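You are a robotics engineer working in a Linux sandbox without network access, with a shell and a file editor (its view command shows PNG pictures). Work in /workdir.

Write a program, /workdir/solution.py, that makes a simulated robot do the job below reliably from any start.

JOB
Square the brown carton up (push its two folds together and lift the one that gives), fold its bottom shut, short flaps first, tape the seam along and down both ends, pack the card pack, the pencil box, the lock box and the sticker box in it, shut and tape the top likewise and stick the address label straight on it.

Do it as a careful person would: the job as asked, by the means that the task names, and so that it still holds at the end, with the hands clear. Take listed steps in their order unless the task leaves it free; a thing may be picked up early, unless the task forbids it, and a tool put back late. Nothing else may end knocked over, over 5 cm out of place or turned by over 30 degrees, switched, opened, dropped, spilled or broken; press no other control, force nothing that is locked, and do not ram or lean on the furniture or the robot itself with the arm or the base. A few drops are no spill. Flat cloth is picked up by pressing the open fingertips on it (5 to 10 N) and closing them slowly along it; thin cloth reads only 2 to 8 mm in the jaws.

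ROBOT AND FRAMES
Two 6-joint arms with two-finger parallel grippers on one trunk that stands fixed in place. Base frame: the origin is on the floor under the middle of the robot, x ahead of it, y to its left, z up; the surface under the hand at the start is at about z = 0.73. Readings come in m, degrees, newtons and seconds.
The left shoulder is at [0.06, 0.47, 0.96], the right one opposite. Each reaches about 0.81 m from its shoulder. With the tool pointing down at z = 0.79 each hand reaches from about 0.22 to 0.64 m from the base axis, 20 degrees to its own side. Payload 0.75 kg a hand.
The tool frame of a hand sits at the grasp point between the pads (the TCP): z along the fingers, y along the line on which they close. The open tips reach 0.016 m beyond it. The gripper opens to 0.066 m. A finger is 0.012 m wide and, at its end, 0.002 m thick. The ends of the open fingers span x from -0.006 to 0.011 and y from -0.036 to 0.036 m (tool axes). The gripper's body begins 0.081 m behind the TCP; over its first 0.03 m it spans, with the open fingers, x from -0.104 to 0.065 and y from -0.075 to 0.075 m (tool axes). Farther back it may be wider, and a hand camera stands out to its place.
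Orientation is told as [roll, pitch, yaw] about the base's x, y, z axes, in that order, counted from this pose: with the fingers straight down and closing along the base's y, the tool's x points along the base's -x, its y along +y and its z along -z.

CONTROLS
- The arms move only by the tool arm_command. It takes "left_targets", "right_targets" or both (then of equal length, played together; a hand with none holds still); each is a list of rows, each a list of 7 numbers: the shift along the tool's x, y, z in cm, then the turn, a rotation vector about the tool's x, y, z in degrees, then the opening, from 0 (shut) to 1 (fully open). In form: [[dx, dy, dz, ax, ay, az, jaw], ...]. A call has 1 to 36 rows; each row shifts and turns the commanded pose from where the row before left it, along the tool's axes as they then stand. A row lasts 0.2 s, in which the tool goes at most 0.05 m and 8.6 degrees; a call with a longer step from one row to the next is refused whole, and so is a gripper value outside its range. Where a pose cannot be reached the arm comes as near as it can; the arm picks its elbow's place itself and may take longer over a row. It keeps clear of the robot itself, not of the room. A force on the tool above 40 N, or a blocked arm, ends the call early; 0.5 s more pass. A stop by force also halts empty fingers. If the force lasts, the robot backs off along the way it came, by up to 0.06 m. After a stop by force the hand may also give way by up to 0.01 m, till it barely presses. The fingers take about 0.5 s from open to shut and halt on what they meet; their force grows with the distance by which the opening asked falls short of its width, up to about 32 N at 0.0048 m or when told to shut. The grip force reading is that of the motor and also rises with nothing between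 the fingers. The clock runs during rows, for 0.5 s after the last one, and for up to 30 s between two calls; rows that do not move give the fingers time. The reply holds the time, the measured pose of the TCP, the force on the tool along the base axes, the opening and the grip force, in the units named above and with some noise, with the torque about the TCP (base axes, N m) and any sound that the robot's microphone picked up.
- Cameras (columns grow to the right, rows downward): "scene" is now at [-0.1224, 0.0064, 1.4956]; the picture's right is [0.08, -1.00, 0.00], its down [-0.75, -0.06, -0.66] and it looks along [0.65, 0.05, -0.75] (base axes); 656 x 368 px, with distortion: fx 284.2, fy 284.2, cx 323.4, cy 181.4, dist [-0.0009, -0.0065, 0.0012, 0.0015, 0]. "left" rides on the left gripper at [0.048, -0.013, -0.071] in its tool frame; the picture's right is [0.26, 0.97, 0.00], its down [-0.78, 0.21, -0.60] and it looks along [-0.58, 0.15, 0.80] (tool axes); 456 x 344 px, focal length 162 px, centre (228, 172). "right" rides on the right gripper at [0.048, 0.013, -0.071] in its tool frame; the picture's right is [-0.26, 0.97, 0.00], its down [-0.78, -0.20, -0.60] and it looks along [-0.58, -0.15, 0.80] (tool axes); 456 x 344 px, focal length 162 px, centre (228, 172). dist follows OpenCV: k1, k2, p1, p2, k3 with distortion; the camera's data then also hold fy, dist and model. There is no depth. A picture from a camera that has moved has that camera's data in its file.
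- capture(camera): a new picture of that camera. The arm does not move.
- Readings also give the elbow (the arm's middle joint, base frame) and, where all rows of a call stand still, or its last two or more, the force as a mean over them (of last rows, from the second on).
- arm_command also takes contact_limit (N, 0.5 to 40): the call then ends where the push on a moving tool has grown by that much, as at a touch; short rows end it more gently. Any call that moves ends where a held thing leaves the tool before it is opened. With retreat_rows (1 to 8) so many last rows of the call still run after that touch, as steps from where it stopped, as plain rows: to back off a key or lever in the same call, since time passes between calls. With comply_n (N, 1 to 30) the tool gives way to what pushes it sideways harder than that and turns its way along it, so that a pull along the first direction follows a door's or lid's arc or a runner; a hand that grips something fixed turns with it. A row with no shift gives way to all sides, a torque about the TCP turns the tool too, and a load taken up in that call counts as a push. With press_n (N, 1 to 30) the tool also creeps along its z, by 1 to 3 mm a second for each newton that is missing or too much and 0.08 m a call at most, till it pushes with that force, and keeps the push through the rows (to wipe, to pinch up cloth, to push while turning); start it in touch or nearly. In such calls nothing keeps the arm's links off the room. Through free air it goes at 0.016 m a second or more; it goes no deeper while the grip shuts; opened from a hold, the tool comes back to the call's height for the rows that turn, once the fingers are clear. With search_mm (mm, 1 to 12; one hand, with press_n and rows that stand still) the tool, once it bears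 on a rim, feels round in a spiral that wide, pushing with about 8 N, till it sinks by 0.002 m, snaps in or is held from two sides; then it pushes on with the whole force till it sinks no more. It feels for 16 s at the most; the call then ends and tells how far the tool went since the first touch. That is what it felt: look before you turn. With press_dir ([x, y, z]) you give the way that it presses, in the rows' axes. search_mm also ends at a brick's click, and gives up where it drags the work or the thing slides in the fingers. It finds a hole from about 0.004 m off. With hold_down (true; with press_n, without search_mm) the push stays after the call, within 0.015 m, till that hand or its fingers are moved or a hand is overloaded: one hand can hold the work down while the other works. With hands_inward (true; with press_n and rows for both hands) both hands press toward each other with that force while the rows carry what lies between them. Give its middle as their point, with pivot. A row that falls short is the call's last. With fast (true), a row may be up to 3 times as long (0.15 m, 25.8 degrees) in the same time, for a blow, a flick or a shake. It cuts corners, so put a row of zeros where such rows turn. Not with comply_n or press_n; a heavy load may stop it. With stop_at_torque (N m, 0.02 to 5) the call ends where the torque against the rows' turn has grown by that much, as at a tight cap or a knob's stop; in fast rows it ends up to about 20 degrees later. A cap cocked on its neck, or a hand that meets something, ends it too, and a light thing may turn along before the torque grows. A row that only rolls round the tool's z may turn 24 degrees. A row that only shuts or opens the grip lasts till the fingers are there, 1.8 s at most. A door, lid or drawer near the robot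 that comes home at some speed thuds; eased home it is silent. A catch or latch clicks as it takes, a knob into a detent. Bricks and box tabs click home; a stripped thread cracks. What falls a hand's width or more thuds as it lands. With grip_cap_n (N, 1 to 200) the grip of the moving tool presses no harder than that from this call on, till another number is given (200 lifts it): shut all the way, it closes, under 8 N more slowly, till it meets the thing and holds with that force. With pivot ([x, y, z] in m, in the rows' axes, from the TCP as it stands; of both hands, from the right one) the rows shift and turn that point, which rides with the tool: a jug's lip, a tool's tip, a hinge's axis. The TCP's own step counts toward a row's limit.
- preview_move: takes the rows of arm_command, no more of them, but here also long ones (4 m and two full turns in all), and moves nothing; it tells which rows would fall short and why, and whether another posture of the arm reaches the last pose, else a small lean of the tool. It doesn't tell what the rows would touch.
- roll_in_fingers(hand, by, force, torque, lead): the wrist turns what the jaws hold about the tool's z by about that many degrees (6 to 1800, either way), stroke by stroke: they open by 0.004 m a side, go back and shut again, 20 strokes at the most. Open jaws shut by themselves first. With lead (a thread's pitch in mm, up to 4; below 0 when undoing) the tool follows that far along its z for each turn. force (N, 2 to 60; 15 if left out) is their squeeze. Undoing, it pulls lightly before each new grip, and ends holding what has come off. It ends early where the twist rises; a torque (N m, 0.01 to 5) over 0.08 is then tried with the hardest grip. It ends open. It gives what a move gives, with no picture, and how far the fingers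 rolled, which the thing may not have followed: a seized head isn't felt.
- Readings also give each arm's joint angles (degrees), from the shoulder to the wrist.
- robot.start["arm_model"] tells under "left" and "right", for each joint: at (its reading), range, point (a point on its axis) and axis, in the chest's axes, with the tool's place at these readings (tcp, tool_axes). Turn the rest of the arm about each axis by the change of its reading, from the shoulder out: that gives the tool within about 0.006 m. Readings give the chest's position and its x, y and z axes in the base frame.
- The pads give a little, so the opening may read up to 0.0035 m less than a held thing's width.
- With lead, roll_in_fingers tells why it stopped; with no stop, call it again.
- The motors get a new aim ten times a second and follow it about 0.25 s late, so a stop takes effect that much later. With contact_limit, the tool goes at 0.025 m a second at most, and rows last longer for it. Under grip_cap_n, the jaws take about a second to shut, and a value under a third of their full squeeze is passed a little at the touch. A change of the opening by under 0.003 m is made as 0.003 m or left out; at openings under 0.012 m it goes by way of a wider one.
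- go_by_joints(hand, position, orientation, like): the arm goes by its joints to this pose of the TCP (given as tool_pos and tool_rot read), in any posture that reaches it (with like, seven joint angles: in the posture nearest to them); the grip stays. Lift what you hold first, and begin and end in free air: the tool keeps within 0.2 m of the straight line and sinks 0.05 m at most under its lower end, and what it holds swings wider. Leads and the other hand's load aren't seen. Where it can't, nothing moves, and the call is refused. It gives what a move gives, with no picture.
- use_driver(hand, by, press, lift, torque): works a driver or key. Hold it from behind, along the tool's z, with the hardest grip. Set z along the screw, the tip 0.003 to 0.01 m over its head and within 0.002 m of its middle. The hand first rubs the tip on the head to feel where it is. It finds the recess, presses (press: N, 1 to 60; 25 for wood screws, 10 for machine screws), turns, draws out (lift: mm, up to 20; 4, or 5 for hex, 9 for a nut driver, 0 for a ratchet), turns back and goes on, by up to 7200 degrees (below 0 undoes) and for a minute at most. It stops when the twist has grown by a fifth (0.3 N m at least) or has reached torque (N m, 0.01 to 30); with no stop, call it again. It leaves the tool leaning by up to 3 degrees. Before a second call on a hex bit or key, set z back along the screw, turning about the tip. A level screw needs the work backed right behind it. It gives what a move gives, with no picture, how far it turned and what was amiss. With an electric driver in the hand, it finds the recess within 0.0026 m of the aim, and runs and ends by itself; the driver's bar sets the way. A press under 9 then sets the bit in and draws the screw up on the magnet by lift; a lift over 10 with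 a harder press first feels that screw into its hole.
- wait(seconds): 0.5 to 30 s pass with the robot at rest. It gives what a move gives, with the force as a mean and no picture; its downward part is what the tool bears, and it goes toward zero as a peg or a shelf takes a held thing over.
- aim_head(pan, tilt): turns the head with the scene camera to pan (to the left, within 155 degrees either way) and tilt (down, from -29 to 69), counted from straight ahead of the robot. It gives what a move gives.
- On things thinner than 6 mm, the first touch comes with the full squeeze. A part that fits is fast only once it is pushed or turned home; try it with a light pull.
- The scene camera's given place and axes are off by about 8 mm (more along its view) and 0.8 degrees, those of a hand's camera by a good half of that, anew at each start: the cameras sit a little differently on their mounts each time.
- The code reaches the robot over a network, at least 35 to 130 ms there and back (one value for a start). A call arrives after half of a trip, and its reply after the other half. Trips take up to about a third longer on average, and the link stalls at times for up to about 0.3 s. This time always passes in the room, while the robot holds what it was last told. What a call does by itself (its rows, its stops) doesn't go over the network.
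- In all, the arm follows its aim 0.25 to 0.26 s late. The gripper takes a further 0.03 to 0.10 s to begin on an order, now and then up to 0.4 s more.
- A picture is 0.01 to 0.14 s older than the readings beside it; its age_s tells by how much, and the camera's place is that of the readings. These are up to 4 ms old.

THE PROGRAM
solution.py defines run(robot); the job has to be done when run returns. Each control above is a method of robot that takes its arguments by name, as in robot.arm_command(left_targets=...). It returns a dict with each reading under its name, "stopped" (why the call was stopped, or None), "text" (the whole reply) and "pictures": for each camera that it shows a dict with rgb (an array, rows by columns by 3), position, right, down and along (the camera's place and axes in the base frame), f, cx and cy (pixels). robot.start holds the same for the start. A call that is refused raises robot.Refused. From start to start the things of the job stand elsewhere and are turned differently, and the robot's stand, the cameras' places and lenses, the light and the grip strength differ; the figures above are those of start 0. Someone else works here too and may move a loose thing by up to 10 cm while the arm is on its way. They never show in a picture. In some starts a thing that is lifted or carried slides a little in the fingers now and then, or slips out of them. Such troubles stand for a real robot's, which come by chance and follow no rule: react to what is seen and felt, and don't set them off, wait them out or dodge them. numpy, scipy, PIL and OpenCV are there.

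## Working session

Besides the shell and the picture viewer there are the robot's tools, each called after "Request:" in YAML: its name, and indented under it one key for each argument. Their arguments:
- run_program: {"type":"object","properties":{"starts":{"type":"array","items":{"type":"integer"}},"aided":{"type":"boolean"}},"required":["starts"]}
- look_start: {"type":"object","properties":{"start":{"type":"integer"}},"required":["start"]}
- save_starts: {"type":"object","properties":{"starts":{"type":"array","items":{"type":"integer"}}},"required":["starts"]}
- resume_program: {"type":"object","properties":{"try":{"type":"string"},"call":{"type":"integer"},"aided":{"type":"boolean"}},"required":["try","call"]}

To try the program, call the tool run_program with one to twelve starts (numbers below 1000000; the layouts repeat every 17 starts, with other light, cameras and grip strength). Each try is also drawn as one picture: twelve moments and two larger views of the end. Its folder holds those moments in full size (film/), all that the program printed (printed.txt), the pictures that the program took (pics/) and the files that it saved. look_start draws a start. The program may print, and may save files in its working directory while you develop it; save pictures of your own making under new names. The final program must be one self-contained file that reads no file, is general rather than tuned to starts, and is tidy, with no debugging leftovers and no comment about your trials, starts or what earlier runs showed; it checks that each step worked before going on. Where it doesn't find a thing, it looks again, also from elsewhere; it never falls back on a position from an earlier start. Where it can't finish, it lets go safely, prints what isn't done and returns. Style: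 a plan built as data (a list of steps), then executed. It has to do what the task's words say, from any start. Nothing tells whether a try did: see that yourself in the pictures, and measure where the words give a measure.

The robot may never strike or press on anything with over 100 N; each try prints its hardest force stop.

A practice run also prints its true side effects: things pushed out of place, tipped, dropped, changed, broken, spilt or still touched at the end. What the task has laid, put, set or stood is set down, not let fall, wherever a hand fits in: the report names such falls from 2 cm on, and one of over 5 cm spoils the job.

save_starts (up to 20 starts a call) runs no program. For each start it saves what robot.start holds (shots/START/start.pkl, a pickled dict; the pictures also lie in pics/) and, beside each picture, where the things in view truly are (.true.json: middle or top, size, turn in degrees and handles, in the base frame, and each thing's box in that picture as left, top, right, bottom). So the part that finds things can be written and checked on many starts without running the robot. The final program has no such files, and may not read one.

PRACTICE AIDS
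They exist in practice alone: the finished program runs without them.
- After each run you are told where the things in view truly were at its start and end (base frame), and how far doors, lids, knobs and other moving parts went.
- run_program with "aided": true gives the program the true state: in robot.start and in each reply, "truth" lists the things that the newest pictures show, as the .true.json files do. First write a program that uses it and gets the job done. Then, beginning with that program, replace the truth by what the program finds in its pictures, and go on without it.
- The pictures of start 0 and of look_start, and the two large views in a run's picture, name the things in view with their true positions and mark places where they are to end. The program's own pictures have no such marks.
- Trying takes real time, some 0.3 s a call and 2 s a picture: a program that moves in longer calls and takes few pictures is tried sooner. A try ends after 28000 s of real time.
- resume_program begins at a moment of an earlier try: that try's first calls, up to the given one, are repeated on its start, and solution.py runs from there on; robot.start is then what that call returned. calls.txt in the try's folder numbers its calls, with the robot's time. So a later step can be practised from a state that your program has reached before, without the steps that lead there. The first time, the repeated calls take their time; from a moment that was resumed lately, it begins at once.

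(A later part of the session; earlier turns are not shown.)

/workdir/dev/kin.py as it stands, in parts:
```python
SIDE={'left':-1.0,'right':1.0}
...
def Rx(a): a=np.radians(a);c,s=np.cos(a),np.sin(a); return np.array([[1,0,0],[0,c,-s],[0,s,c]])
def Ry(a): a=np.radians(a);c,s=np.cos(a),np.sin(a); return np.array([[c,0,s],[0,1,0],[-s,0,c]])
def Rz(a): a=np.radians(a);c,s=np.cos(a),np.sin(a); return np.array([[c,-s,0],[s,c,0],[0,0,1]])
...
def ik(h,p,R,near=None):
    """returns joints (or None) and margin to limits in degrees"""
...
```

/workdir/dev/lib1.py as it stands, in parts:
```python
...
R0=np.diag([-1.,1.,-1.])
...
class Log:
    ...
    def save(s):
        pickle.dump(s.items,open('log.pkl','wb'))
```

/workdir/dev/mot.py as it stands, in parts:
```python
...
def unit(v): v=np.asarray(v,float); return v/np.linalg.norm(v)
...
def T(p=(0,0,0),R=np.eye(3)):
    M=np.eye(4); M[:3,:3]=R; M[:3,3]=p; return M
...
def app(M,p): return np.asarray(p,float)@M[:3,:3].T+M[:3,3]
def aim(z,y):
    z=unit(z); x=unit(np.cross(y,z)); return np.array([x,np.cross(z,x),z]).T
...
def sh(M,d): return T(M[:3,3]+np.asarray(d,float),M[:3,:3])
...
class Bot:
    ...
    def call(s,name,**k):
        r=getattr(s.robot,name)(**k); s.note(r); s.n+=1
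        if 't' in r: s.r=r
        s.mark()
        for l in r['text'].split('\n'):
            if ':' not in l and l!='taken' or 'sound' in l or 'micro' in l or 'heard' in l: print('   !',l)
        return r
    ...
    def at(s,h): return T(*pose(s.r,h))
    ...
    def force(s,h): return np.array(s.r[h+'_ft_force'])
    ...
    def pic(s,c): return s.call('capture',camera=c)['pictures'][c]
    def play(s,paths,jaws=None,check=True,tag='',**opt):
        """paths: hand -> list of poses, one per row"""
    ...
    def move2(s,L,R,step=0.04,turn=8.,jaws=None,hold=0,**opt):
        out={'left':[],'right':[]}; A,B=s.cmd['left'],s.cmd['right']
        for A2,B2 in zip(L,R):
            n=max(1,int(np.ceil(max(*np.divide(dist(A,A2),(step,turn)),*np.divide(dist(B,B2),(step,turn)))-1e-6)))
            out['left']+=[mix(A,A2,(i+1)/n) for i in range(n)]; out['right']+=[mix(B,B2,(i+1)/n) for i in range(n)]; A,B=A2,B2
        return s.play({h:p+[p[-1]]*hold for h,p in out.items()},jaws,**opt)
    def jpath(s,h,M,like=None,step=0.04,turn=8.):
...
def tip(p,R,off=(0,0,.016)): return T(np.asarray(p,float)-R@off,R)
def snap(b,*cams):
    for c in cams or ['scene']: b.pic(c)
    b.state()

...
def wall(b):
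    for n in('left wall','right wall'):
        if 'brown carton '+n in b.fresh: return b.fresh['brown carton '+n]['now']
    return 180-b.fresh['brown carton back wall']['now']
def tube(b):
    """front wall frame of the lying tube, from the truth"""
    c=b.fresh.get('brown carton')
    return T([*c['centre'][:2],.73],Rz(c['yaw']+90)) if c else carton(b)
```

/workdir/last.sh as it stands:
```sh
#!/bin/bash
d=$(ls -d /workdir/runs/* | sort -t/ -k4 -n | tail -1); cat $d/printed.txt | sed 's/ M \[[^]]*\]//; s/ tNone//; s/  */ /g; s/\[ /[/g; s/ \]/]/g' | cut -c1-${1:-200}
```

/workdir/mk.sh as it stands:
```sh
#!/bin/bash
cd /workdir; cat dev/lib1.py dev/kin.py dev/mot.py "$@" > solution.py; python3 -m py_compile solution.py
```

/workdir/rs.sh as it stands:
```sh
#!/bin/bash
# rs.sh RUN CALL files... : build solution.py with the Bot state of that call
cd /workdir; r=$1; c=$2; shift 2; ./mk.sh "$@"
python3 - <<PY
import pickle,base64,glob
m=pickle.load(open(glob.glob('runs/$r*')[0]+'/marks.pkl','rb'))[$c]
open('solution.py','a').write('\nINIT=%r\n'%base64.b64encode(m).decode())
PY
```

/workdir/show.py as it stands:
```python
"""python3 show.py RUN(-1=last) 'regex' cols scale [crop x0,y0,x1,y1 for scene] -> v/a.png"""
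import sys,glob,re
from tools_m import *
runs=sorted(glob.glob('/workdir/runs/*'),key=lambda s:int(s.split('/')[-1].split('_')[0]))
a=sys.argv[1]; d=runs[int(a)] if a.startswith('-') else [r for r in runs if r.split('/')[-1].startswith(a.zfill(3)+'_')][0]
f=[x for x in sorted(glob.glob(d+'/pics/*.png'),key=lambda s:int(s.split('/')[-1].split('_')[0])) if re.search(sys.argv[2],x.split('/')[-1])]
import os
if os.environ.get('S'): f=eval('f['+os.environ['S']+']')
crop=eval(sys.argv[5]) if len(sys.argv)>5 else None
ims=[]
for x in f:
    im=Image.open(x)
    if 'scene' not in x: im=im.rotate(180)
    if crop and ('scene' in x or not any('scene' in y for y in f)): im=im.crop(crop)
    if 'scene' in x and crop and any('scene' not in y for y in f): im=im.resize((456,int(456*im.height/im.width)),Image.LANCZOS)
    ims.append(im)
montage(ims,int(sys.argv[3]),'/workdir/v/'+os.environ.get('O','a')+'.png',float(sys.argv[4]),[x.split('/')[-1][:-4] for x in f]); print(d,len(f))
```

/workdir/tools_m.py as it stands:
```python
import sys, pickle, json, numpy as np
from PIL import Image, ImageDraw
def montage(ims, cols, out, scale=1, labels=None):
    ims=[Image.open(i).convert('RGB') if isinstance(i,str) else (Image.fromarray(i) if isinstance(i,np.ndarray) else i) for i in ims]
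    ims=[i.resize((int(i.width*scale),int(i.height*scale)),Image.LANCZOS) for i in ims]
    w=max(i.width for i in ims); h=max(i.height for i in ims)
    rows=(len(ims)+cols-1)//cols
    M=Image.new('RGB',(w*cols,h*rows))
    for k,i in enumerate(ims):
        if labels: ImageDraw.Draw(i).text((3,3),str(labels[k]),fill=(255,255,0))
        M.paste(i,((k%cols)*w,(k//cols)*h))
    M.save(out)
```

```bash
cd /workdir; ./last.sh 160;  python3 show.py -1 'scene' 6 .85 [220,110,520,290]
```

```text
35 [5.7 -2.1 0.1] [-0.8 -4.9 -2.6] TRUE LW=31 carton[0.4, -0.035, 0.732] y-89.0 t0 inside[0.361, -0.035, 0.809] y-89.0 t
80 [1.5 3. 0.4] [-8.2 -9.6 15.9] TRUE LW=75 carton[0.408, -0.025, 0.737] y-88.0 t3 inside[0.368, -0.03, 0.813] y-88.0 t
120 [4.1 -2.3 -6.2] [-5. -2.8 15.4] TRUE LW=119 carton[0.407, -0.032, 0.77] y-87.0 t22 inside[0.368, -0.062, 0.842] y-87.0 t
100 [-4.2 3.5 1.7] [1.6 0.5 17.2] TRUE LW=102 carton[0.407, -0.027, 0.756] y-87.0 t13
85 [-4.4 3.8 3.3] [3. -1.8 14.1] TRUE LW=77 carton[0.407, -0.024, 0.732] y-87.0 t0
60 [-1.2 3.1 5.5] [5.7 3.4 -2.3] TRUE LW=54 carton[0.404, -0.021, 0.732] y-89.0 t0
80 [0.5 3.3 3.9] [-8.5 -10. 18.] TRUE LW=74 carton[0.408, -0.025, 0.732] y-88.0 t0
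145 [-1.7 11.6 -7.7] [-1.4 -5.5 19.1] TRUE LW=135 carton[0.417, -0.049, 0.778] y-89.0 t27 inside[0.378, -0.084, 0.847] y-89.0 t
100 [-4. 4.7 1.8] [3.4 3.8 16.3] TRUE LW=95 carton[0.417, -0.037, 0.732] y-89.0 t0
85 [-2.9 4. 3.3] [2.6 1.3 15.4] TRUE LW=83 carton[0.417, -0.037, 0.732] y-89.0 t0
60 [-4. 4.5 5.7] [5.8 2.6 -2.1] TRUE LW=54 carton[0.415, -0.025, 0.732] y-91.0 t0 inside[0.375, -0.024, 0.808] y-91.0 t
80 [0.7 -0.5 1.5] [-6.1 -5.4 8.2] TRUE LW=79 carton[0.416, -0.032, 0.732] y-90.0 t0
155 [-2. 16.8 -7.5] [0.7 -11.9 14.4] TRUE FTF=2 LW=135 carton[0.428, -0.042, 0.797] y-95.0 t37 inside[0.39, -0.087, 0.86] y-95.0 t
100 [-3.6 5. 2.] [4.9 5. 1.8] TRUE LW=102 carton[0.417, -0.027, 0.757] y-91.0 t14 inside[0.377, -0.044, 0.831] y-91.0 t
85 [-5. 3.7 3.9] [6.8 4.9 0.1] TRUE LW=84 carton[0.416, -0.024, 0.741] y-91.0 t5 inside[0.376, -0.03, 0.817] y-91.0 t
60 [-2.9 3.6 5.9] [5.1 4.4 -1.2] TRUE LW=82 carton[0.416, -0.024, 0.739] y-90.0 t4 inside[0.378, -0.028, 0.817] y-90.0 t
80 [1.1 -1.2 1.9] [-5.5 -4. 0.5] TRUE LW=82 carton[0.416, -0.036, 0.732] y-89.0 t0 inside[0.377, -0.037, 0.808] y-89.0 t
162 [-2.4 24.3 -12.6] [-6.5 -23.4 24.7] TRUE LW=135 carton[0.447, -0.082, 0.767] y-93.0 t20 inside[0.406, -0.106, 0.839] y-93.0 t
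100 [-3.3 2.9 2.8] [5.7 5.7 2.6] TRUE LW=121 carton[0.418, -0.108, 0.732] y-89.0 t0 inside[0.379, -0.109, 0.808] y-89.0 t
85 [-4.3 3.3 2.5] [3.6 6.1 7.5] TRUE LW=114 carton[0.418, -0.108, 0.732] y-89.0 t0 inside[0.378, -0.109, 0.809] y-89.0 t
60 [-1.3 3.5 4.3] [0.7 4.7 26.7] TRUE LW=95 carton[0.418, -0.109, 0.732] y-89.0 t0 inside[0.378, -0.109, 0.808] y-89.0 t
real 105 
/workdir/runs/022_start12 22
```

```bash
cd /workdir
cat > dev/e14.py <<'EOF'
def body(b):
    C=T([.398,-.033,.73]); zl=.002; zr=.008; b.verbose=False
    RL=lambda t:Rz(-90)@Ry(-t)@R0; RR=lambda t:Rz(90)@Ry(-t)@R0
    cor=(-.006,0,.016)
    L=lambda y,z,t: C@tip([0,y,z],RL(t),cor); R=lambda y,z,t: C@tip([0,y,z],RR(t),cor)
    def both(th,push):
        psi=np.interp(th,[80,105,135],[0,12,25]); tl=np.interp(th,[35,80,105,135],[20,45,55,70]); tr=np.interp(th,[35,80,120],[20,10,5])
        up=np.interp(th,[40,80,105],[0,.004,.008])
        u=np.array([np.cos(np.radians(psi)),np.sin(np.radians(psi))]); a=np.radians(th-psi); w=np.array([-np.cos(a),np.sin(a)])
        H=np.array([-.105,.004]); pl=H+.21*u; pr=H+.15*w; d=unit(pl-pr)*push/2
        return L(*(pl-d+[0,zl+up-.004]),tl),R(*(pr+d+[0,zr-lap]),tr)
    def go(a,c,push):
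        P=[both(t,push) for t in np.linspace(a,c,int(abs(c-a)/6)+2)[1:]]
        b.move2([p[0] for p in P],[p[1] for p in P],step=.012,turn=5); print(c,b.force('left'),b.force('right'),end=''); snap(b); return c
    lap=.010
    s=go(35,35,.015); s=go(s,80,.008)
    for top,hold in(135,0),(135,0),(135,0),(135,25):
        s=go(s,top,.012)
        if hold: b.call('wait',seconds=hold)
        s=go(s,95,.008); s=go(s,80,0)
        b.move2([sh(b.cmd['left'],[0,.015,0])],[sh(b.cmd['right'],[0,-.07,0])],step=.01); print('REST',end=''); snap(b)
        C=tube(b); lap=.016; s=wall(b); Ls,Rs=both(s,-.03); b.move2([Ls],[Rs]); s=go(s,s+5,.004)
EOF
./rs.sh 019 21 dev/e14.py
```

```text
(no output)
```

Request:
resume_program:
  try: "019_start12"
  call: 21
  aided: true

```text
start 12: the program ran to its end; ended at 105 s after 49 calls; force stops 2, the hardest at 47 N; side effects: parcel right is still touched; picture: runs/023_start12/film.png
truly, at the start (base frame, m): card pack middle [0.282, 0.125, 0.742], turned -87.0 degrees; brown carton inside top [0.347, -0.075, 0.808], turned -90.0 degrees; pencil box middle [0.469, 0.301, 0.739], turned 163.0 degrees; lock box middle [0.365, 0.3, 0.746], turned 152.0 degrees; sticker box middle [0.468, 0.176, 0.744], turned 128.0 degrees; address label middle [0.53, 0.16, 0.806], turned -90.0 degrees; brown carton left bottom flap middle [0.307, -0.045, 0.738], turned to 0.0 degrees (shut 90.0, open 0.0); brown carton front bottom flap middle [0.303, -0.075, 0.732], turned to 0.0 degrees (shut 90.0, open 0.0); brown carton left wall middle [0.387, -0.045, 0.738], turned to 2.0 degrees (shut 90.0, open 0.0); brown carton back bottom flap middle [0.303, -0.225, 0.741], turned to 0.0 degrees (shut 90.0, open 0.0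); brown carton back wall middle [0.387, -0.225, 0.741], turned to 178.0 degrees (shut 90.0, open 0.0); brown carton left top flap middle [0.467, -0.045, 0.738], turned to 0.0 degrees (shut 90.0, open 0.0); brown carton front top flap middle [0.471, -0.075, 0.732], turned to 0.0 degrees (shut 90.0, open 0.0); label feeder middle [0.583, 0.16, 0.767], turned -90.0 degrees; brown carton back top flap middle [0.471, -0.225, 0.741], turned to 0.0 degrees (shut 90.0, open 0.0)
truly, at the end (base frame, m): brown carton middle [0.404, -0.181, 0.733], turned -88.0 degrees; card pack middle [0.282, 0.125, 0.742], turned -87.0 degrees; brown carton inside top [0.365, -0.182, 0.81], turned -88.0 degrees; pencil box middle [0.469, 0.301, 0.739], turned 163.0 degrees; lock box middle [0.365, 0.3, 0.746], turned 152.0 degrees; sticker box middle [0.469, 0.175, 0.744], turned 130.0 degrees; address label middle [0.53, 0.16, 0.806], turned -90.0 degrees; brown carton left wall middle [0.403, -0.096, 0.807], turned to 72.8 degrees (shut 90.0, open 0.0); brown carton right wall middle [0.408, -0.31, 0.806], turned to 72.8 degrees (shut 90.0, open 0.0); brown carton left top flap middle [0.482, -0.094, 0.805], turned to -0.0 degrees (shut 90.0, open 0.0); brown carton left bottom flap middle [0.323, -0.098, 0.808], turned to -0.0 degrees (shut 90.0, open 0.0); brown carton back wall middle [0.407, -0.225, 0.88], turned to 107.2 degrees (shut 90.0, open 0.0); brown carton right top flap middle [0.488, -0.307, 0.804], turned to -0.0 degrees (shut 90.0, open 0.0); brown carton right bottom flap middle [0.328, -0.312, 0.807], turned to 0.0 degrees (shut 90.0, open 0.0); brown carton back top flap middle [0.491, -0.223, 0.878], turned to 0.0 degrees (shut 90.0, open 0.0); brown carton back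 bottom flap middle [0.323, -0.227, 0.881], turned to 0.0 degrees (shut 90.0, open 0.0)
truly, parts that move: brown carton left bottom flap turns from 90 (shut) to 0 (open) degrees: 0 at the start, 0 to 0 on the way, -0 at the end; brown carton front bottom flap turns from 90 (shut) to 0 (open) degrees: 0 at the start, 0 to 0.1 on the way, 0.1 at the end; brown carton left wall turns from 90 (shut) to 0 (open) degrees: 2 at the start, 2 to 135 on the way, 72.8 at the end; brown carton back bottom flap turns from 90 (shut) to 0 (open) degrees: 0 at the start, 0 to 0 on the way, 0 at the end; brown carton back wall turns from 90 (shut) to 0 (open) degrees: 178 at the start, 45 to 178 on the way, 107.2 at the end; brown carton left top flap turns from 90 (shut) to 0 (open) degrees: 0 at the start, 0 to 0 on the way, -0 at the end; brown carton front top flap turns from 90 (shut) to 0 (open) degrees: 0 at the start, 0 to 0.6 on the way, 0.6 at the end; brown carton back top flap turns from 90 (shut) to 0 (open) degrees: 0 at the start, 0 to 0 on the way, 0 at the end
] [-5.1 -5.9  0.1]   TRUE  LW=134 carton[0.403, -0.17, 0.756] y-88.0 t13 inside[0.366, -0.188, 0.831] y-88.0 t
95 [-5.1  5.2  3.2] [4.7 5.6 4.6]   TRUE  LW=109 carton[0.402, -0.182, 0.732] y-88.0 t0 inside[0.363, -0.183, 0.808] y-88.0 t
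80 [-5.   5.8  3.5] [ 1.9  3.9 10.8]   TRUE  LW=101 carton[0.402, -0.182, 0.732] y-88.0 t0 inside[0.363, -0.184, 0.809] y-88.0 t
REST   TRUE  LW=70 carton[0.404, -0.181, 0.732] y-88.0 t0 inside[0.364, -0.182, 0.808] y-88.0 t
   STOP stopped in row 2 (left hand): the force on the tool passed its limit at 40 N (the readings
75.1 [-5.1  6.9  2.9] [-6.9 -6.2 12.6]   TRUE  LW=73 carton[0.404, -0.181, 0.733] y-88.0 t1 inside[0.365, -0.182, 0.81] y-88.0 t
real 120
```

```bash
cd /workdir; ./last.sh 100
```

```text
35 [5.8 -2.3 -0.2] [-0.8 -5.8 -2.4] TRUE LW=29 carton[0.4, -0.034, 0.732] y-89.0 t0 inside[0.361, -0
80 [1.6 0.8 0.5] [-5.5 -5.7 2.7] TRUE LW=76 carton[0.405, -0.028, 0.737] y-89.0 t3 inside[0.366, -0.
135 [0.4 -1.3 -2.7] [-7. -4.5 5.3] TRUE LW=135 carton[0.405, -0.04, 0.778] y-88.0 t26 inside[0.366, 
95 [-3.6 4.7 3.8] [3.5 4.8 8.] TRUE LW=86 carton[0.405, -0.028, 0.732] y-88.0 t0 inside[0.365, -0.02
80 [-3.8 3.6 2.3] [6. 2.4 3.9] TRUE LW=75 carton[0.405, -0.028, 0.732] y-88.0 t0 inside[0.365, -0.02
REST TRUE LW=69 carton[0.404, -0.028, 0.732] y-88.0 t0 inside[0.365, -0.029, 0.808] y-88.0 t
74.4 [-3.4 2.9 3.5] [-5.2 -4.8 0.2] TRUE LW=72 carton[0.404, -0.028, 0.732] y-88.0 t0 inside[0.365, 
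135 [2.5 0.7 -2.9] [-6.7 -8.8 1.9] TRUE LW=135 carton[0.409, -0.07, 0.757] y-89.0 t14 inside[0.37, -
95 [-5.2 3.2 2.8] [5.1 5.7 4.8] TRUE LW=111 carton[0.405, -0.085, 0.732] y-88.0 t0 inside[0.365, -0.
80 [-3.3 2.4 2.1] [4.1 5.1 9.4] TRUE LW=103 carton[0.405, -0.085, 0.732] y-88.0 t0 inside[0.365, -0.
REST TRUE LW=72 carton[0.405, -0.085, 0.732] y-88.0 t0 inside[0.365, -0.087, 0.809] y-88.0 t
 STOP stopped in row 2 (left hand): the force on the tool passed its limit at 47 N (the readings
77.4 [-4.2 2.8 4.7] [-5.8 -6.1 10.3] TRUE LW=74 carton[0.403, -0.084, 0.732] y-88.0 t0 inside[0.364,
135 [3.4 -1.4 -3.] [-5.8 -6.5 1.1] TRUE LW=134 carton[0.405, -0.121, 0.756] y-88.0 t13 inside[0.366,
95 [-4.2 4.2 2.6] [4.8 5.1 5.2] TRUE LW=109 carton[0.403, -0.135, 0.732] y-88.0 t0 inside[0.364, -0.
80 [-4. 3.4 2.7] [3.5 4.8 10.7] TRUE LW=101 carton[0.403, -0.135, 0.732] y-88.0 t0 inside[0.364, -0.
REST TRUE LW=70 carton[0.403, -0.134, 0.732] y-88.0 t0 inside[0.363, -0.136, 0.808] y-88.0 t
75.3 [-4.5 4.3 3.2] [-4.7 -3.3 1.2] TRUE LW=75 carton[0.401, -0.133, 0.732] y-89.0 t0 inside[0.362, 
135 [3. -2. -2.5] [-5.1 -5.9 0.1] TRUE LW=134 carton[0.403, -0.17, 0.756] y-88.0 t13 inside[0.366, -
95 [-5.1 5.2 3.2] [4.7 5.6 4.6] TRUE LW=109 carton[0.402, -0.182, 0.732] y-88.0 t0 inside[0.363, -0.
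80 [-5. 5.8 3.5] [1.9 3.9 10.8] TRUE LW=101 carton[0.402, -0.182, 0.732] y-88.0 t0 inside[0.363, -0.
REST TRUE LW=70 carton[0.404, -0.181, 0.732] y-88.0 t0 inside[0.364, -0.182, 0.808] y-88.0 t
 STOP stopped in row 2 (left hand): the force on the tool passed its limit at 40 N (the readings
75.1 [-5.1 6.9 2.9] [-6.9 -6.2 12.6] TRUE LW=73 carton[0.404, -0.181, 0.733] y-88.0 t1 inside[0.365,
real 120 
```

```bash
cd /workdir
cat > dev/layouts.py <<'EOF'
import json,numpy as np,cv2,sys
sys.path.insert(0,'/workdir')
from PIL import Image
def truth(n):
    tr={}
    for c in('right','left','scene'):
        for t in json.load(open(f'/workdir/shots/{n}/pics/000_{c}.true.json'))['things']: tr[t['name']]=t
    return tr
if __name__=='__main__':
  ims=[]
  for n in range(17):
    tr=truth(n); im=np.full((260,400,3),255,np.uint8); S=300
    P=lambda x,y:(int(200-y*S),int(270-x*S))
    for x in np.arange(0,1,.1): cv2.line(im,P(x,-.7),P(x,.7),(225,225,225))
    for y in np.arange(-.6,.7,.1): cv2.line(im,P(0,y),P(1,y),(225,225,225) if abs(y)>.01 else (170,170,170))
    cv2.line(im,P(.17,-.7),P(.17,.7),(0,0,0)); cv2.line(im,P(.5,-.7),P(.5,.7),(170,170,170))
    def rect(c,s,yaw,col,off=(0,0)):
        a=np.radians(yaw); R=np.array([[np.cos(a),-np.sin(a)],[np.sin(a),np.cos(a)]])
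        q=[np.array(c[:2])+R@(np.array([i*s[0]/2,j*s[1]/2])+off) for i,j in((1,1),(1,-1),(-1,-1),(-1,1))]
        cv2.polylines(im,[np.array([P(*p) for p in q])],True,col,1,cv2.LINE_AA)
    for k,col in{'card pack':(255,0,200),'pencil box':(200,160,0),'lock box':(0,0,255),'sticker box':(0,160,0),'label feeder':(0,0,0),'address label':(120,120,120),'carton leaflet':(90,90,90),'red tape gun':(255,0,0)}.items():
        if k in tr: rect(tr[k]['centre'],tr[k]['size'],tr[k]['yaw'],col)
    if 'red tape gun' in tr: cv2.circle(im,P(*tr['red tape gun']['handles'][0][:2]),3,(255,0,0),-1)
    c=tr['brown carton inside']; rect(c['top'],(.36,.244),c['yaw'],(150,90,30),(.075,.04))
    cv2.putText(im,str(n),(5,20),0,.7,(0,0,0)); ims.append(im)
    f=lambda k:(tr[k]['centre'][:2],tr[k]['yaw']) if k in tr else None
    print(n,'feeder',f('label feeder'),'leaflet',f('carton leaflet'),'gun',f('red tape gun'),'carton',c['top'][:2],c['yaw'])
  ims+=[ims[0]*0]*3
  Image.fromarray(np.vstack([np.hstack(ims[i:i+4]) for i in range(0,20,4)])).save('/workdir/v/a.png')
EOF
python3 dev/layouts.py
```

```text
0 feeder ([0.481, 0.194], -79.0) leaflet ([0.728, -0.15], -93.0) gun None carton [0.407, 0.0] -134.0
1 feeder None leaflet None gun None carton [0.45, -0.191] -76.0
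2 feeder ([0.598, 0.048], -96.0) leaflet None gun None carton [0.292, -0.221] -84.0
3 feeder ([0.56, 0.107], -72.0) leaflet ([0.695, -0.272], -94.0) gun None carton [0.321, -0.129] -107.0
4 feeder ([0.583, 0.11], -90.0) leaflet None gun None carton [0.347, -0.125] -90.0
5 feeder ([0.633, 0.06], -90.0) leaflet None gun None carton [0.397, -0.175] -90.0
6 feeder ([0.647, 0.138], -60.0) leaflet ([0.744, -0.262], -97.0) gun None carton [0.474, -0.18] -103.0
7 feeder None leaflet None gun ([0.456, -0.626], 10.0) carton [0.397, -0.225] -90.0
8 feeder ([0.683, 0.11], -90.0) leaflet None gun None carton [0.447, -0.125] -90.0
9 feeder ([0.578, 0.081], -101.0) leaflet None gun None carton [0.373, -0.123] -111.0
10 feeder ([0.585, 0.154], -81.0) leaflet None gun None carton [0.278, -0.132] -70.0
11 feeder ([0.604, 0.193], -93.0) leaflet None gun None carton [0.286, -0.066] -88.0
12 feeder ([0.583, 0.16], -90.0) leaflet None gun None carton [0.347, -0.075] -90.0
13 feeder ([0.576, 0.034], -66.0) leaflet None gun ([0.474, -0.565], 24.0) carton [0.306, -0.185] -77.0
14 feeder None leaflet None gun None carton [0.447, -0.075] -90.0
15 feeder ([0.583, 0.01], -90.0) leaflet None gun ([0.406, -0.626], 10.0) carton [0.404, -0.254] -99.0
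16 feeder ([0.598, 0.093], -104.0) leaflet None gun None carton [0.376, -0.096] -102.0
```

View /workdir/v/a.png

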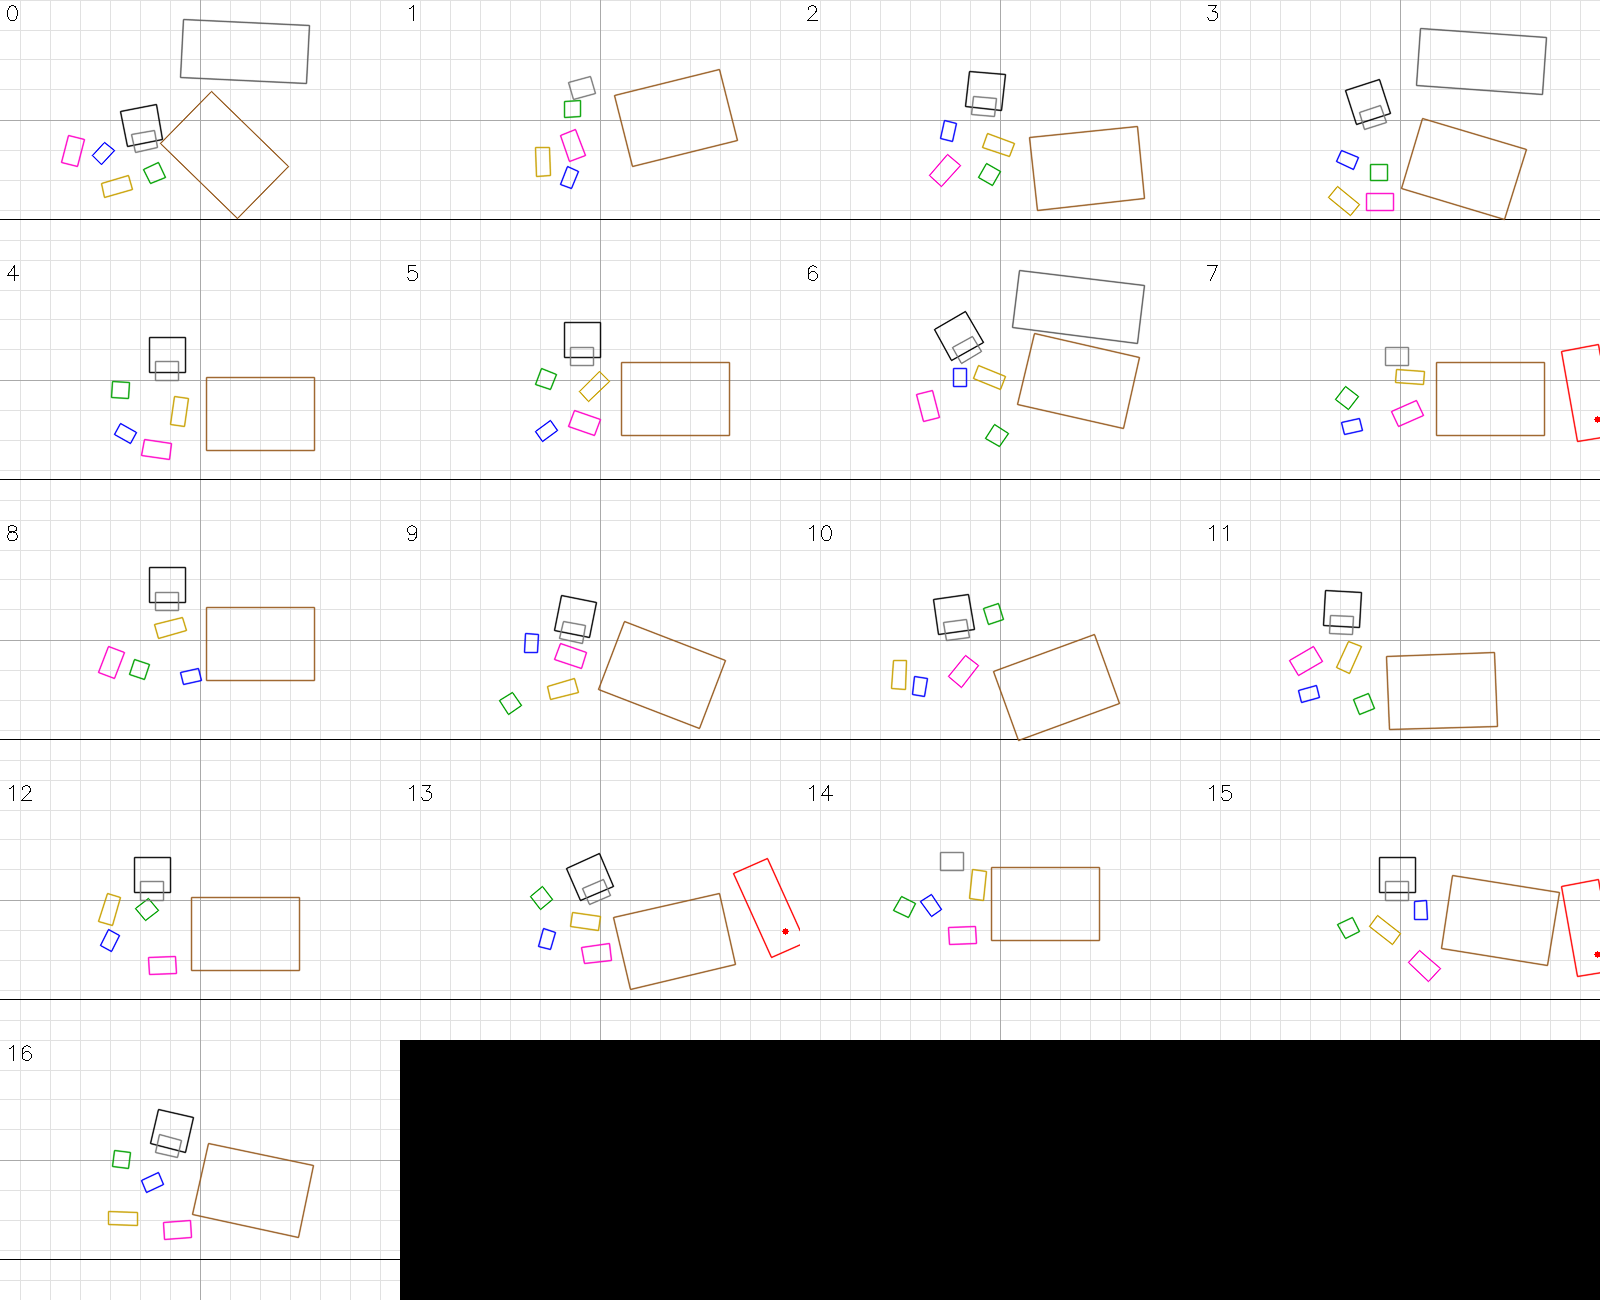

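```bash
cd /workdir; cat > dev/e16.py <<'EOF'
def body(b):
    b.move2([sh(b.cmd['left'],[0,.02,.02]),sh(b.cmd['left'],[0,.04,.08])],[sh(b.cmd['right'],[0,-.02,.01]),sh(b.cmd['right'],[0,-.04,.02])])
    b.pic('scene'); C=tube(b); th=np.radians(wall(b))
    M=C@T([0,-.075*np.cos(th),.004+.075*np.sin(th)]); half=.105+.004/np.sin(th)
    def hand(h,roll,tilt,out,lift):
        s=-SIDE[h]; R=Ry(roll)@Rx(-s*tilt).T@aim([0,-s,0],[s,0,0]) if 0 else Ry(roll)@Rx(s*tilt)@aim([0,-s,0],[s,0,0])
        return M@tip([0,s*(half+out),lift],R)
    both=lambda *a:([hand('left',*x) for x in a],[hand('right',*x) for x in a])
    for h in SIDE: print(hand(h,0,30,0,0),[ik(h,(N:=hand(h,r,30*np.cos(np.radians(r)),0,.03))[:3,3],N[:3,:3]) for r in(0,45,90)])
    l,r=both((0,30,.04,.04))
    b.play({'left':b.jpath('left',l[0]),'right':b.jpath('right',r[0])},{'left':.7,'right':.7},tag='over')
    b.move2(*both((0,30,.03,0),(0,30,-.015,0)),step=.008,tag='in'); snap(b,'left','right','scene')
    d=np.linalg.norm(app(b.at('left'),[0,0,.016])-app(b.at('right'),[0,0,.016]))/2-half; print('contact',d)
    o=d-.010
    b.move2(*both((0,30,o,.03)),step=.01,tag='lift'); snap(b)
    b.move2(*both(*[(r,30*np.cos(np.radians(r)),o,np.interp(r,[0,30,90],[.05,.085,.075])) for r in range(0,46,5)]),step=.01,turn=6,tag='roll'); snap(b)
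    b.move2(*both(*[(r,30*np.cos(np.radians(r)),o,np.interp(r,[0,30,90],[.05,.085,.075])) for r in range(50,91,5)]),step=.01,turn=6,tag='roll'); snap(b)
    b.move2(*both((90,0,o,.122-M[2,3]+.73)),step=.006,tag='down'); snap(b)
    b.move2(*both((90,0,.03,.122-M[2,3]+.73)),step=.008,tag='off'); snap(b,'left','right','scene')
EOF
./rs.sh 019 47 dev/e16.py; python3 - <<'EOF'
exec(open('/workdir/dev/lib1.py').read()+open('/workdir/dev/kin.py').read()+open('/workdir/dev/mot.py').read())
for h in SIDE:
    s=-SIDE[h]
    for sg in(1,-1):
      for roll in(0,45,90,135,180):
        R=Ry(roll)@Rx(s*30*np.cos(np.radians(roll)))@aim([0,-s,0],[sg*s,0,0]); p=np.array([.41,-.06+s*.125,.85]); print(h,sg,roll,R[:,0],R[:,2],ik(h,p,R))
EOF
```

```text
left 1 0 [ 0.     0.5   -0.866] [ 0.    -0.866 -0.5  ] (array([  33.545,   34.543,  103.534,   91.746,   46.23 , -129.544]), np.float64(35.45741258993429))
left 1 45 [-0.659  0.362 -0.659] [-0.256 -0.932 -0.256] (array([ 28.616,  46.004,  92.327,  89.735,  70.206, -89.542]), np.float64(23.99555133760846))
left 1 90 [-1.  0. -0.] [-0. -1. -0.] (array([ 30.395,  48.371, 103.442, 117.339,  76.173, -65.191]), np.float64(21.628945178672495))
left 1 135 [-0.659 -0.362  0.659] [ 0.256 -0.932 -0.256] (array([ 36.208,  36.678, 114.819, 132.109,  54.115, -25.526]), np.float64(33.32157280723848))
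left 1 180 [-0.    -0.5    0.866] [ 0.    -0.866 -0.5  ] (array([ 33.545,  34.543, 103.534,  91.746,  46.23 ,  50.456]), np.float64(35.45741258993429))
left -1 0 [ 0.    -0.5    0.866] [ 0.    -0.866 -0.5  ] (array([ 33.545,  34.543, 103.534,  91.746,  46.23 ,  50.456]), np.float64(35.45741258993429))
left -1 45 [ 0.659 -0.362  0.659] [-0.256 -0.932 -0.256] (array([28.616, 46.004, 92.327, 89.735, 70.206, 90.458]), np.float64(23.99555133760846))
left -1 90 [ 1. -0.  0.] [-0. -1. -0.] (array([ 30.395,  48.371, 103.442, 117.339,  76.173, 114.809]), np.float64(21.628945178672495))
left -1 135 [ 0.659  0.362 -0.659] [ 0.256 -0.932 -0.256] (array([ 36.208,  36.678, 114.819, 132.109,  54.115, 154.474]), np.float64(20.52624016370882))
left -1 180 [ 0.     0.5   -0.866] [ 0.    -0.866 -0.5  ] (array([  33.545,   34.543,  103.534,   91.746,   46.23 , -129.544]), np.float64(35.45741258993429))
right 1 0 [ 0.    -0.5   -0.866] [ 0.     0.866 -0.5  ] (array([  17.753,   28.356,  116.605,   85.089,   55.876, -138.66 ]), np.float64(36.34014145216133))
right 1 45 [-0.659 -0.362 -0.659] [-0.256  0.932 -0.256] (array([ 13.842,  40.916, 104.264,  80.199,  78.723, -97.397]), np.float64(29.084400081321455))
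right 1 90 [-1. -0. -0.] [-0.  1. -0.] (array([ 13.697,  44.807, 114.442, 102.839,  85.188, -69.791]), np.float64(25.19290570386211))
right 1 135 [-0.659  0.362  0.659] [ 0.256  0.932 -0.256] (array([ 18.296,  32.091, 127.496, 117.149,  64.748, -28.282]), np.float64(37.909007472158116))
right 1 180 [-0.     0.5    0.866] [ 0.     0.866 -0.5  ] (array([ 17.753,  28.356, 116.605,  85.089,  55.876,  41.34 ]), np.float64(41.64445503748142))
right -1 0 [0.    0.5   0.866] [ 0.     0.866 -0.5  ] (array([ 17.753,  28.356, 116.605,  85.089,  55.876,  41.34 ]), np.float64(41.64445503748142))
right -1 45 [0.659 0.362 0.659] [-0.256  0.932 -0.256] (array([ 13.842,  40.916, 104.264,  80.199,  78.723,  82.603]), np.float64(29.084400081321455))
right -1 90 [1. 0. 0.] [-0.  1. -0.] (array([ 13.697,  44.807, 114.442, 102.839,  85.188, 110.209]), np.float64(25.19290570386211))
right -1 135 [ 0.659 -0.362 -0.659] [ 0.256  0.932 -0.256] (array([ 18.296,  32.091, 127.496, 117.149,  64.748, 151.718]), np.float64(23.2823044076556))
right -1 180 [ 0.    -0.5   -0.866] [ 0.     0.866 -0.5  ] (array([  17.753,   28.356,  116.605,   85.089,   55.876, -138.66 ]), np.float64(36.340141452161305))
```

Request:
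resume_program:
  try: "019_start12"
  call: 47
  aided: true

```text
start 12: the program ran to its end; ended at 94 s after 19 calls; force stops 0; side effects: none; picture: runs/024_start12/film.png
truly, at the start (base frame, m): card pack middle [0.282, 0.125, 0.742], turned -87.0 degrees; brown carton inside top [0.347, -0.075, 0.808], turned -90.0 degrees; pencil box middle [0.469, 0.301, 0.739], turned 163.0 degrees; lock box middle [0.365, 0.3, 0.746], turned 152.0 degrees; sticker box middle [0.468, 0.176, 0.744], turned 128.0 degrees; address label middle [0.53, 0.16, 0.806], turned -90.0 degrees; brown carton left bottom flap middle [0.307, -0.045, 0.738], turned to 0.0 degrees (shut 90.0, open 0.0); brown carton front bottom flap middle [0.303, -0.075, 0.732], turned to 0.0 degrees (shut 90.0, open 0.0); brown carton left wall middle [0.387, -0.045, 0.738], turned to 2.0 degrees (shut 90.0, open 0.0); brown carton back bottom flap middle [0.303, -0.225, 0.741], turned to 0.0 degrees (shut 90.0, open 0.0); brown carton back wall middle [0.387, -0.225, 0.741], turned to 178.0 degrees (shut 90.0, open 0.0); brown carton left top flap middle [0.467, -0.045, 0.738], turned to 0.0 degrees (shut 90.0, open 0.0); brown carton front top flap middle [0.471, -0.075, 0.732], turned to 0.0 degrees (shut 90.0, open 0.0); label feeder middle [0.583, 0.16, 0.767], turned -90.0 degrees; brown carton back top flap middle [0.471, -0.225, 0.741], turned to 0.0 degrees (shut 90.0, open 0.0)
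truly, at the end (base frame, m): brown carton middle [0.403, -0.015, 0.732], turned -87.0 degrees; card pack middle [0.281, 0.131, 0.742], turned -86.0 degrees; pencil box middle [0.469, 0.301, 0.739], turned 163.0 degrees; lock box middle [0.365, 0.3, 0.746], turned 152.0 degrees; sticker box middle [0.471, 0.181, 0.744], turned 127.0 degrees; address label middle [0.53, 0.16, 0.806], turned -90.0 degrees; brown carton left wall middle [0.399, 0.061, 0.803], turned to 65.9 degrees (shut 90.0, open 0.0); brown carton right wall middle [0.411, -0.152, 0.801], turned to 65.9 degrees (shut 90.0, open 0.0); brown carton left top flap middle [0.479, 0.066, 0.803], turned to 0.0 degrees (shut 90.0, open 0.0); brown carton right bottom flap middle [0.332, -0.157, 0.801], turned to -0.0 degrees (shut 90.0, open 0.0); brown carton right top flap middle [0.491, -0.147, 0.801], turned to -0.0 degrees (shut 90.0, open 0.0); brown carton left bottom flap middle [0.319, 0.056, 0.803], turned to 0.6 degrees (shut 90.0, open 0.0); brown carton back wall middle [0.407, -0.076, 0.872], turned to 114.1 degrees (shut 90.0, open 0.0); brown carton back bottom flap middle [0.323, -0.081, 0.872], turned to 0.1 degrees (shut 90.0, open 0.0); brown carton back top flap middle [0.491, -0.071, 0.872], turned to 0.0 degrees (shut 90.0, open 0.0); label feeder middle [0.583, 0.16, 0.767], turned -90.0 degrees
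truly, parts that move: brown carton left bottom flap turns from 90 (shut) to 0 (open) degrees: 0 at the start, 0 to 0.6 on the way, 0.6 at the end; brown carton front bottom flap turns from 90 (shut) to 0 (open) degrees: 0 at the start, 0 to 1.1 on the way, 1.1 at the end; brown carton left wall turns from 90 (shut) to 0 (open) degrees: 2 at the start, 2 to 70.8 on the way, 65.9 at the end; brown carton back bottom flap turns from 90 (shut) to 0 (open) degrees: 0 at the start, 0 to 0.1 on the way, 0.1 at the end; brown carton back wall turns from 90 (shut) to 0 (open) degrees: 178 at the start, 109.2 to 178 on the way, 114.1 at the end; brown carton left top flap turns from 90 (shut) to 0 (open) degrees: 0 at the start, 0 to 0 on the way, 0 at the end; brown carton front top flap turns from 90 (shut) to 0 (open) degrees: 0 at the start, 0 to 0.8 on the way, 0.7 at the end; brown carton back top flap turns from 90 (shut) to 0 (open) degrees: 0 at the start, 0 to 0 on the way, 0 at the end
9 90s roll l at 420,47,879 err 9,5,-1 F 5,-0,-2 gap 45.5 q 32,45,102,120,72,-62
#59 90s roll r at 422,-172,877 err 8,-5,-2 F 4,-3,-5 gap 46.2 q 15,42,112,104,84,-65
   TRUE  LW=46 carton[0.407, -0.02, 0.774] y-85.0 t24
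#61 92s down l at 418,46,859 err 7,5,7 F -4,4,6 gap 45.5 q 32,48,101,120,73,-64
#61 92s down r at 420,-172,855 err 6,-5,3 F -3,-4,3 gap 45.9 q 15,45,112,104,84,-67
   TRUE  LW=38 carton[0.405, -0.007, 0.77] y-86.0 t22 inside[0.363, 0.019, 0.842] y-86.0 t
#63 94s off l at 410,90,848 err -0,-2,-4 F 4,-3,-4 gap 45.9 q 28,47,107,116,77,-66
#63 94s off r at 419,-214,851 err 4,4,-1 F 4,1,-2 gap 45.9 q 9,46,113,98,88,-68
   TRUE  LW=66 carton[0.403, -0.015, 0.732] y-87.0 t0
real 29
```

```bash
cd /workdir; ./last.sh 140 | tail -28; python3 show.py -1 '.' 5 .66 [200,90,520,300]
```

```text
 [-0.866 0. -0.5 0.813]
 [0. 0. 0. 1.]] [(array([34.275, 35.588, 103.393, 93.979, 45.131, -130.885]), np.float64(34.41249903056159)), (array([28.835, 47.863, 91.233
[[0.009 -1. -0.015 0.415]
 [-0.5 -0.017 0.866 -0.186]
 [-0.866 0. -0.5 0.813]
 [0. 0. 0. 1.]] [(array([17.295, 30.272, 114.86 , 84.06 , 56.691, -138.959]), np.float64(36.04098300665976)), (array([13.352, 43.843, 100.83
#50 80s over l at 410,104,846 err 0,3,-7 F -0,1,-3 gap 45.9 q 29,32,109,91,48,-132
#50 80s over r at 419,-223,856 err 4,3,3 F 2,2,2 gap 45.9 q 11,28,116,80,60,-139
#51 83s in l at 413,51,815 err 3,6,2 F -5,4,2 gap 45.9 q 35,40,101,97,44,-134
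#51 83s in r at 417,-174,815 err 3,-3,2 F -5,-3,2 gap 45.9 q 19,36,113,89,56,-143
 TRUE LW=52 carton[0.41, -0.029, 0.754] y-88.0 t12
contact -0.010631742804734695
#55 84s lift l at 412,47,832 err 1,7,-11 F -0,2,-4 gap 45.9 q 36,38,100,94,43,-128
#55 84s lift r at 417,-169,836 err 3,-4,-7 F 2,-2,-5 gap 45.9 q 20,32,113,87,55,-138
 TRUE LW=50 carton[0.407, -0.029, 0.763] y-88.0 t17
#57 87s roll l at 418,42,895 err 3,1,4 F -4,4,4 gap 45.9 q 31,42,89,89,68,-82
#57 87s roll r at 419,-167,893 err 1,-1,1 F -4,-3,2 gap 45.9 q 16,37,101,80,79,-90
 TRUE LW=50 carton[0.399, -0.024, 0.774] y-92.0 t24
#59 90s roll l at 420,47,879 err 9,5,-1 F 5,-0,-2 gap 45.5 q 32,45,102,120,72,-62
#59 90s roll r at 422,-172,877 err 8,-5,-2 F 4,-3,-5 gap 46.2 q 15,42,112,104,84,-65
 TRUE LW=46 carton[0.407, -0.02, 0.774] y-85.0 t24
#61 92s down l at 418,46,859 err 7,5,7 F -4,4,6 gap 45.5 q 32,48,101,120,73,-64
#61 92s down r at 420,-172,855 err 6,-5,3 F -3,-4,3 gap 45.9 q 15,45,112,104,84,-67
 TRUE LW=38 carton[0.405, -0.007, 0.77] y-86.0 t22 inside[0.363, 0.019, 0.842] y-86.0 t
#63 94s off l at 410,90,848 err -0,-2,-4 F 4,-3,-4 gap 45.9 q 28,47,107,116,77,-66
#63 94s off r at 419,-214,851 err 4,4,-1 F 4,1,-2 gap 45.9 q 9,46,113,98,88,-68
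 TRUE LW=66 carton[0.403, -0.015, 0.732] y-87.0 t0
real 29 
/workdir/runs/024_start12 12
```

View /workdir/v/a.png

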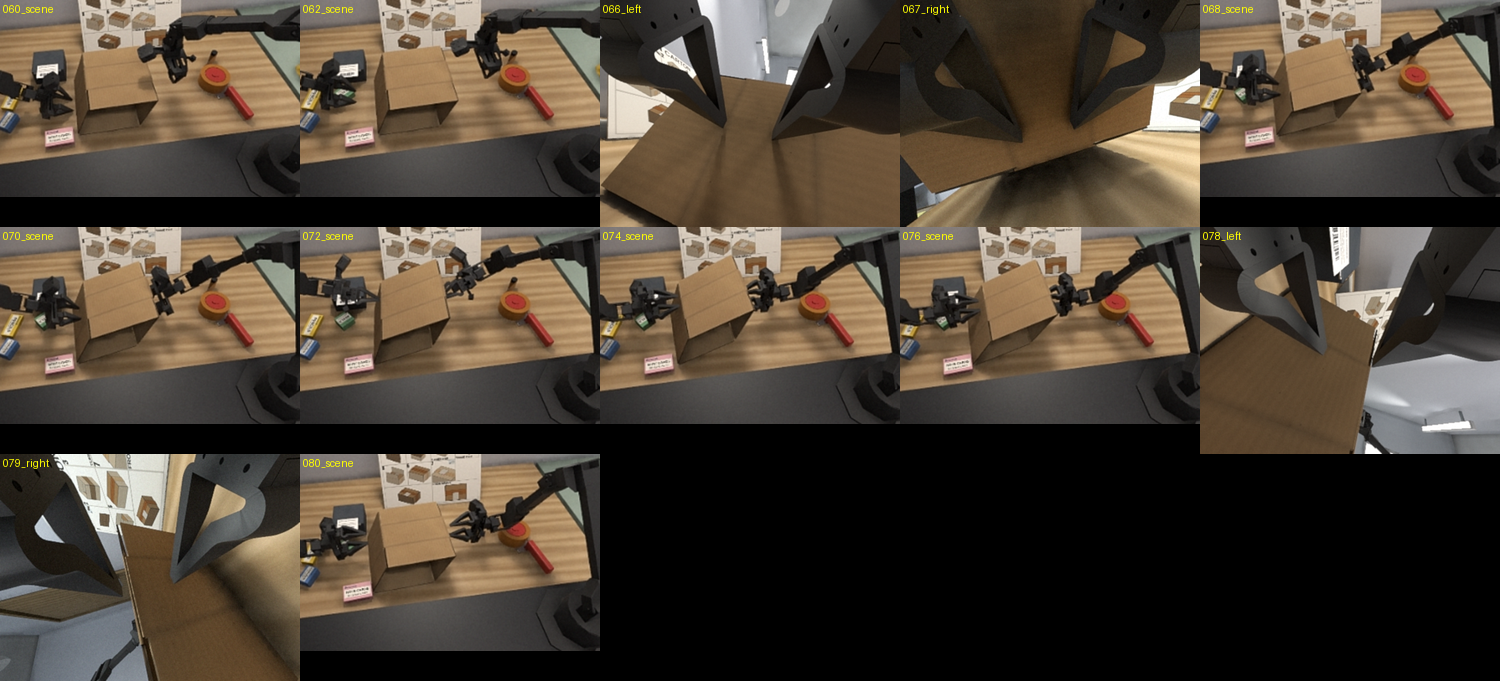

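```bash
cd /workdir
cat > dev/e16.py <<'EOF'
def body(b):
    b.move2([sh(b.cmd['left'],[0,.02,.02]),sh(b.cmd['left'],[0,.04,.08])],[sh(b.cmd['right'],[0,-.02,.01]),sh(b.cmd['right'],[0,-.04,.02])])
    b.pic('scene'); C=tube(b); th=np.radians(wall(b))
    M=C@T([0,-.08*np.cos(th),.097]); half=.109
    def hand(h,roll,out,lift):
        s=-SIDE[h]; R=Ry(roll)@aim([0,-s,0],[0,0,s])
        return M@tip([0,s*(half+out),lift],R)
    both=lambda *a:([hand('left',*x) for x in a],[hand('right',*x) for x in a])
    for h in SIDE: print(hand(h,0,0,0)[:3,0],[ik(h,(N:=hand(h,r,0,.03))[:3,3],N[:3,:3]) for r in(0,90)])
    l,r=both((0,.045,.03))
    b.play({'left':b.jpath('left',l[0]),'right':b.jpath('right',r[0])},{'left':.9,'right':.9},tag='over')
    b.move2(*both((0,.035,0),(0,0,0)),step=.008,tag='in'); snap(b)
    b.move2(*both((0,-.015,0)),step=.008,tag='in'); snap(b,'left','right','scene')
    d=np.linalg.norm(app(b.at('left'),[0,0,.016])-app(b.at('right'),[0,0,.016]))/2-half; print('contact',d)
    o=d-.012
    b.move2(*both((0,o,.03)),step=.01,tag='lift'); snap(b)
    b.move2(*both(*[(r,o,np.interp(r,[0,30,90],[.05,.075,.06])) for r in range(0,46,5)]),step=.01,turn=6,tag='roll'); snap(b)
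    b.move2(*both(*[(r,o,np.interp(r,[0,30,90],[.05,.075,.06])) for r in range(50,91,5)]),step=.01,turn=6,tag='roll'); snap(b)
    b.move2(*both((90,o,.120-.097)),step=.006,tag='down'); snap(b)
    b.move2(*both((90,.035,.120-.097)),step=.008,tag='off'); snap(b,'left','right','scene')
EOF
python3 - <<'EOF'
exec(open('/workdir/dev/lib1.py').read()+open('/workdir/dev/kin.py').read()+open('/workdir/dev/mot.py').read())
for h in SIDE:
    s=-SIDE[h]
    for sg in(1,-1):
      for roll in(0,90):
        R=Ry(roll)@aim([0,-s,0],[0,0,sg*s]); p=np.array([.41,-.06+s*.125,.85]); print(h,sg,roll,R[:,0],R[:,2],ik(h,p,R))
EOF
```

```text
left 1 0 [1. 0. 0.] [ 0. -1.  0.] (array([ 30.395,  48.371, 103.442, 117.339,  76.173, 114.809]), np.float64(21.628945178672495))
left 1 90 [ 0.  0. -1.] [ 0. -1.  0.] (array([  30.395,   48.371,  103.442,  117.339,   76.173, -155.191]), np.float64(19.809019282869542))
left -1 0 [-1.  0.  0.] [ 0. -1.  0.] (array([ 30.395,  48.371, 103.442, 117.339,  76.173, -65.191]), np.float64(21.628945178672495))
left -1 90 [-0.  0.  1.] [ 0. -1.  0.] (array([ 30.395,  48.371, 103.442, 117.339,  76.173,  24.809]), np.float64(21.628945178672495))
right 1 0 [1. 0. 0.] [0. 1. 0.] (array([ 13.697,  44.807, 114.442, 102.839,  85.188, 110.209]), np.float64(25.19290570386211))
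right 1 90 [ 0.  0. -1.] [0. 1. 0.] (array([  13.697,   44.807,  114.442,  102.839,   85.188, -159.791]), np.float64(15.209365101507188))
right -1 0 [-1.  0.  0.] [0. 1. 0.] (array([ 13.697,  44.807, 114.442, 102.839,  85.188, -69.791]), np.float64(25.19290570386211))
right -1 90 [-0.  0.  1.] [0. 1. 0.] (array([ 13.697,  44.807, 114.442, 102.839,  85.188,  20.209]), np.float64(25.19290570386211))
```

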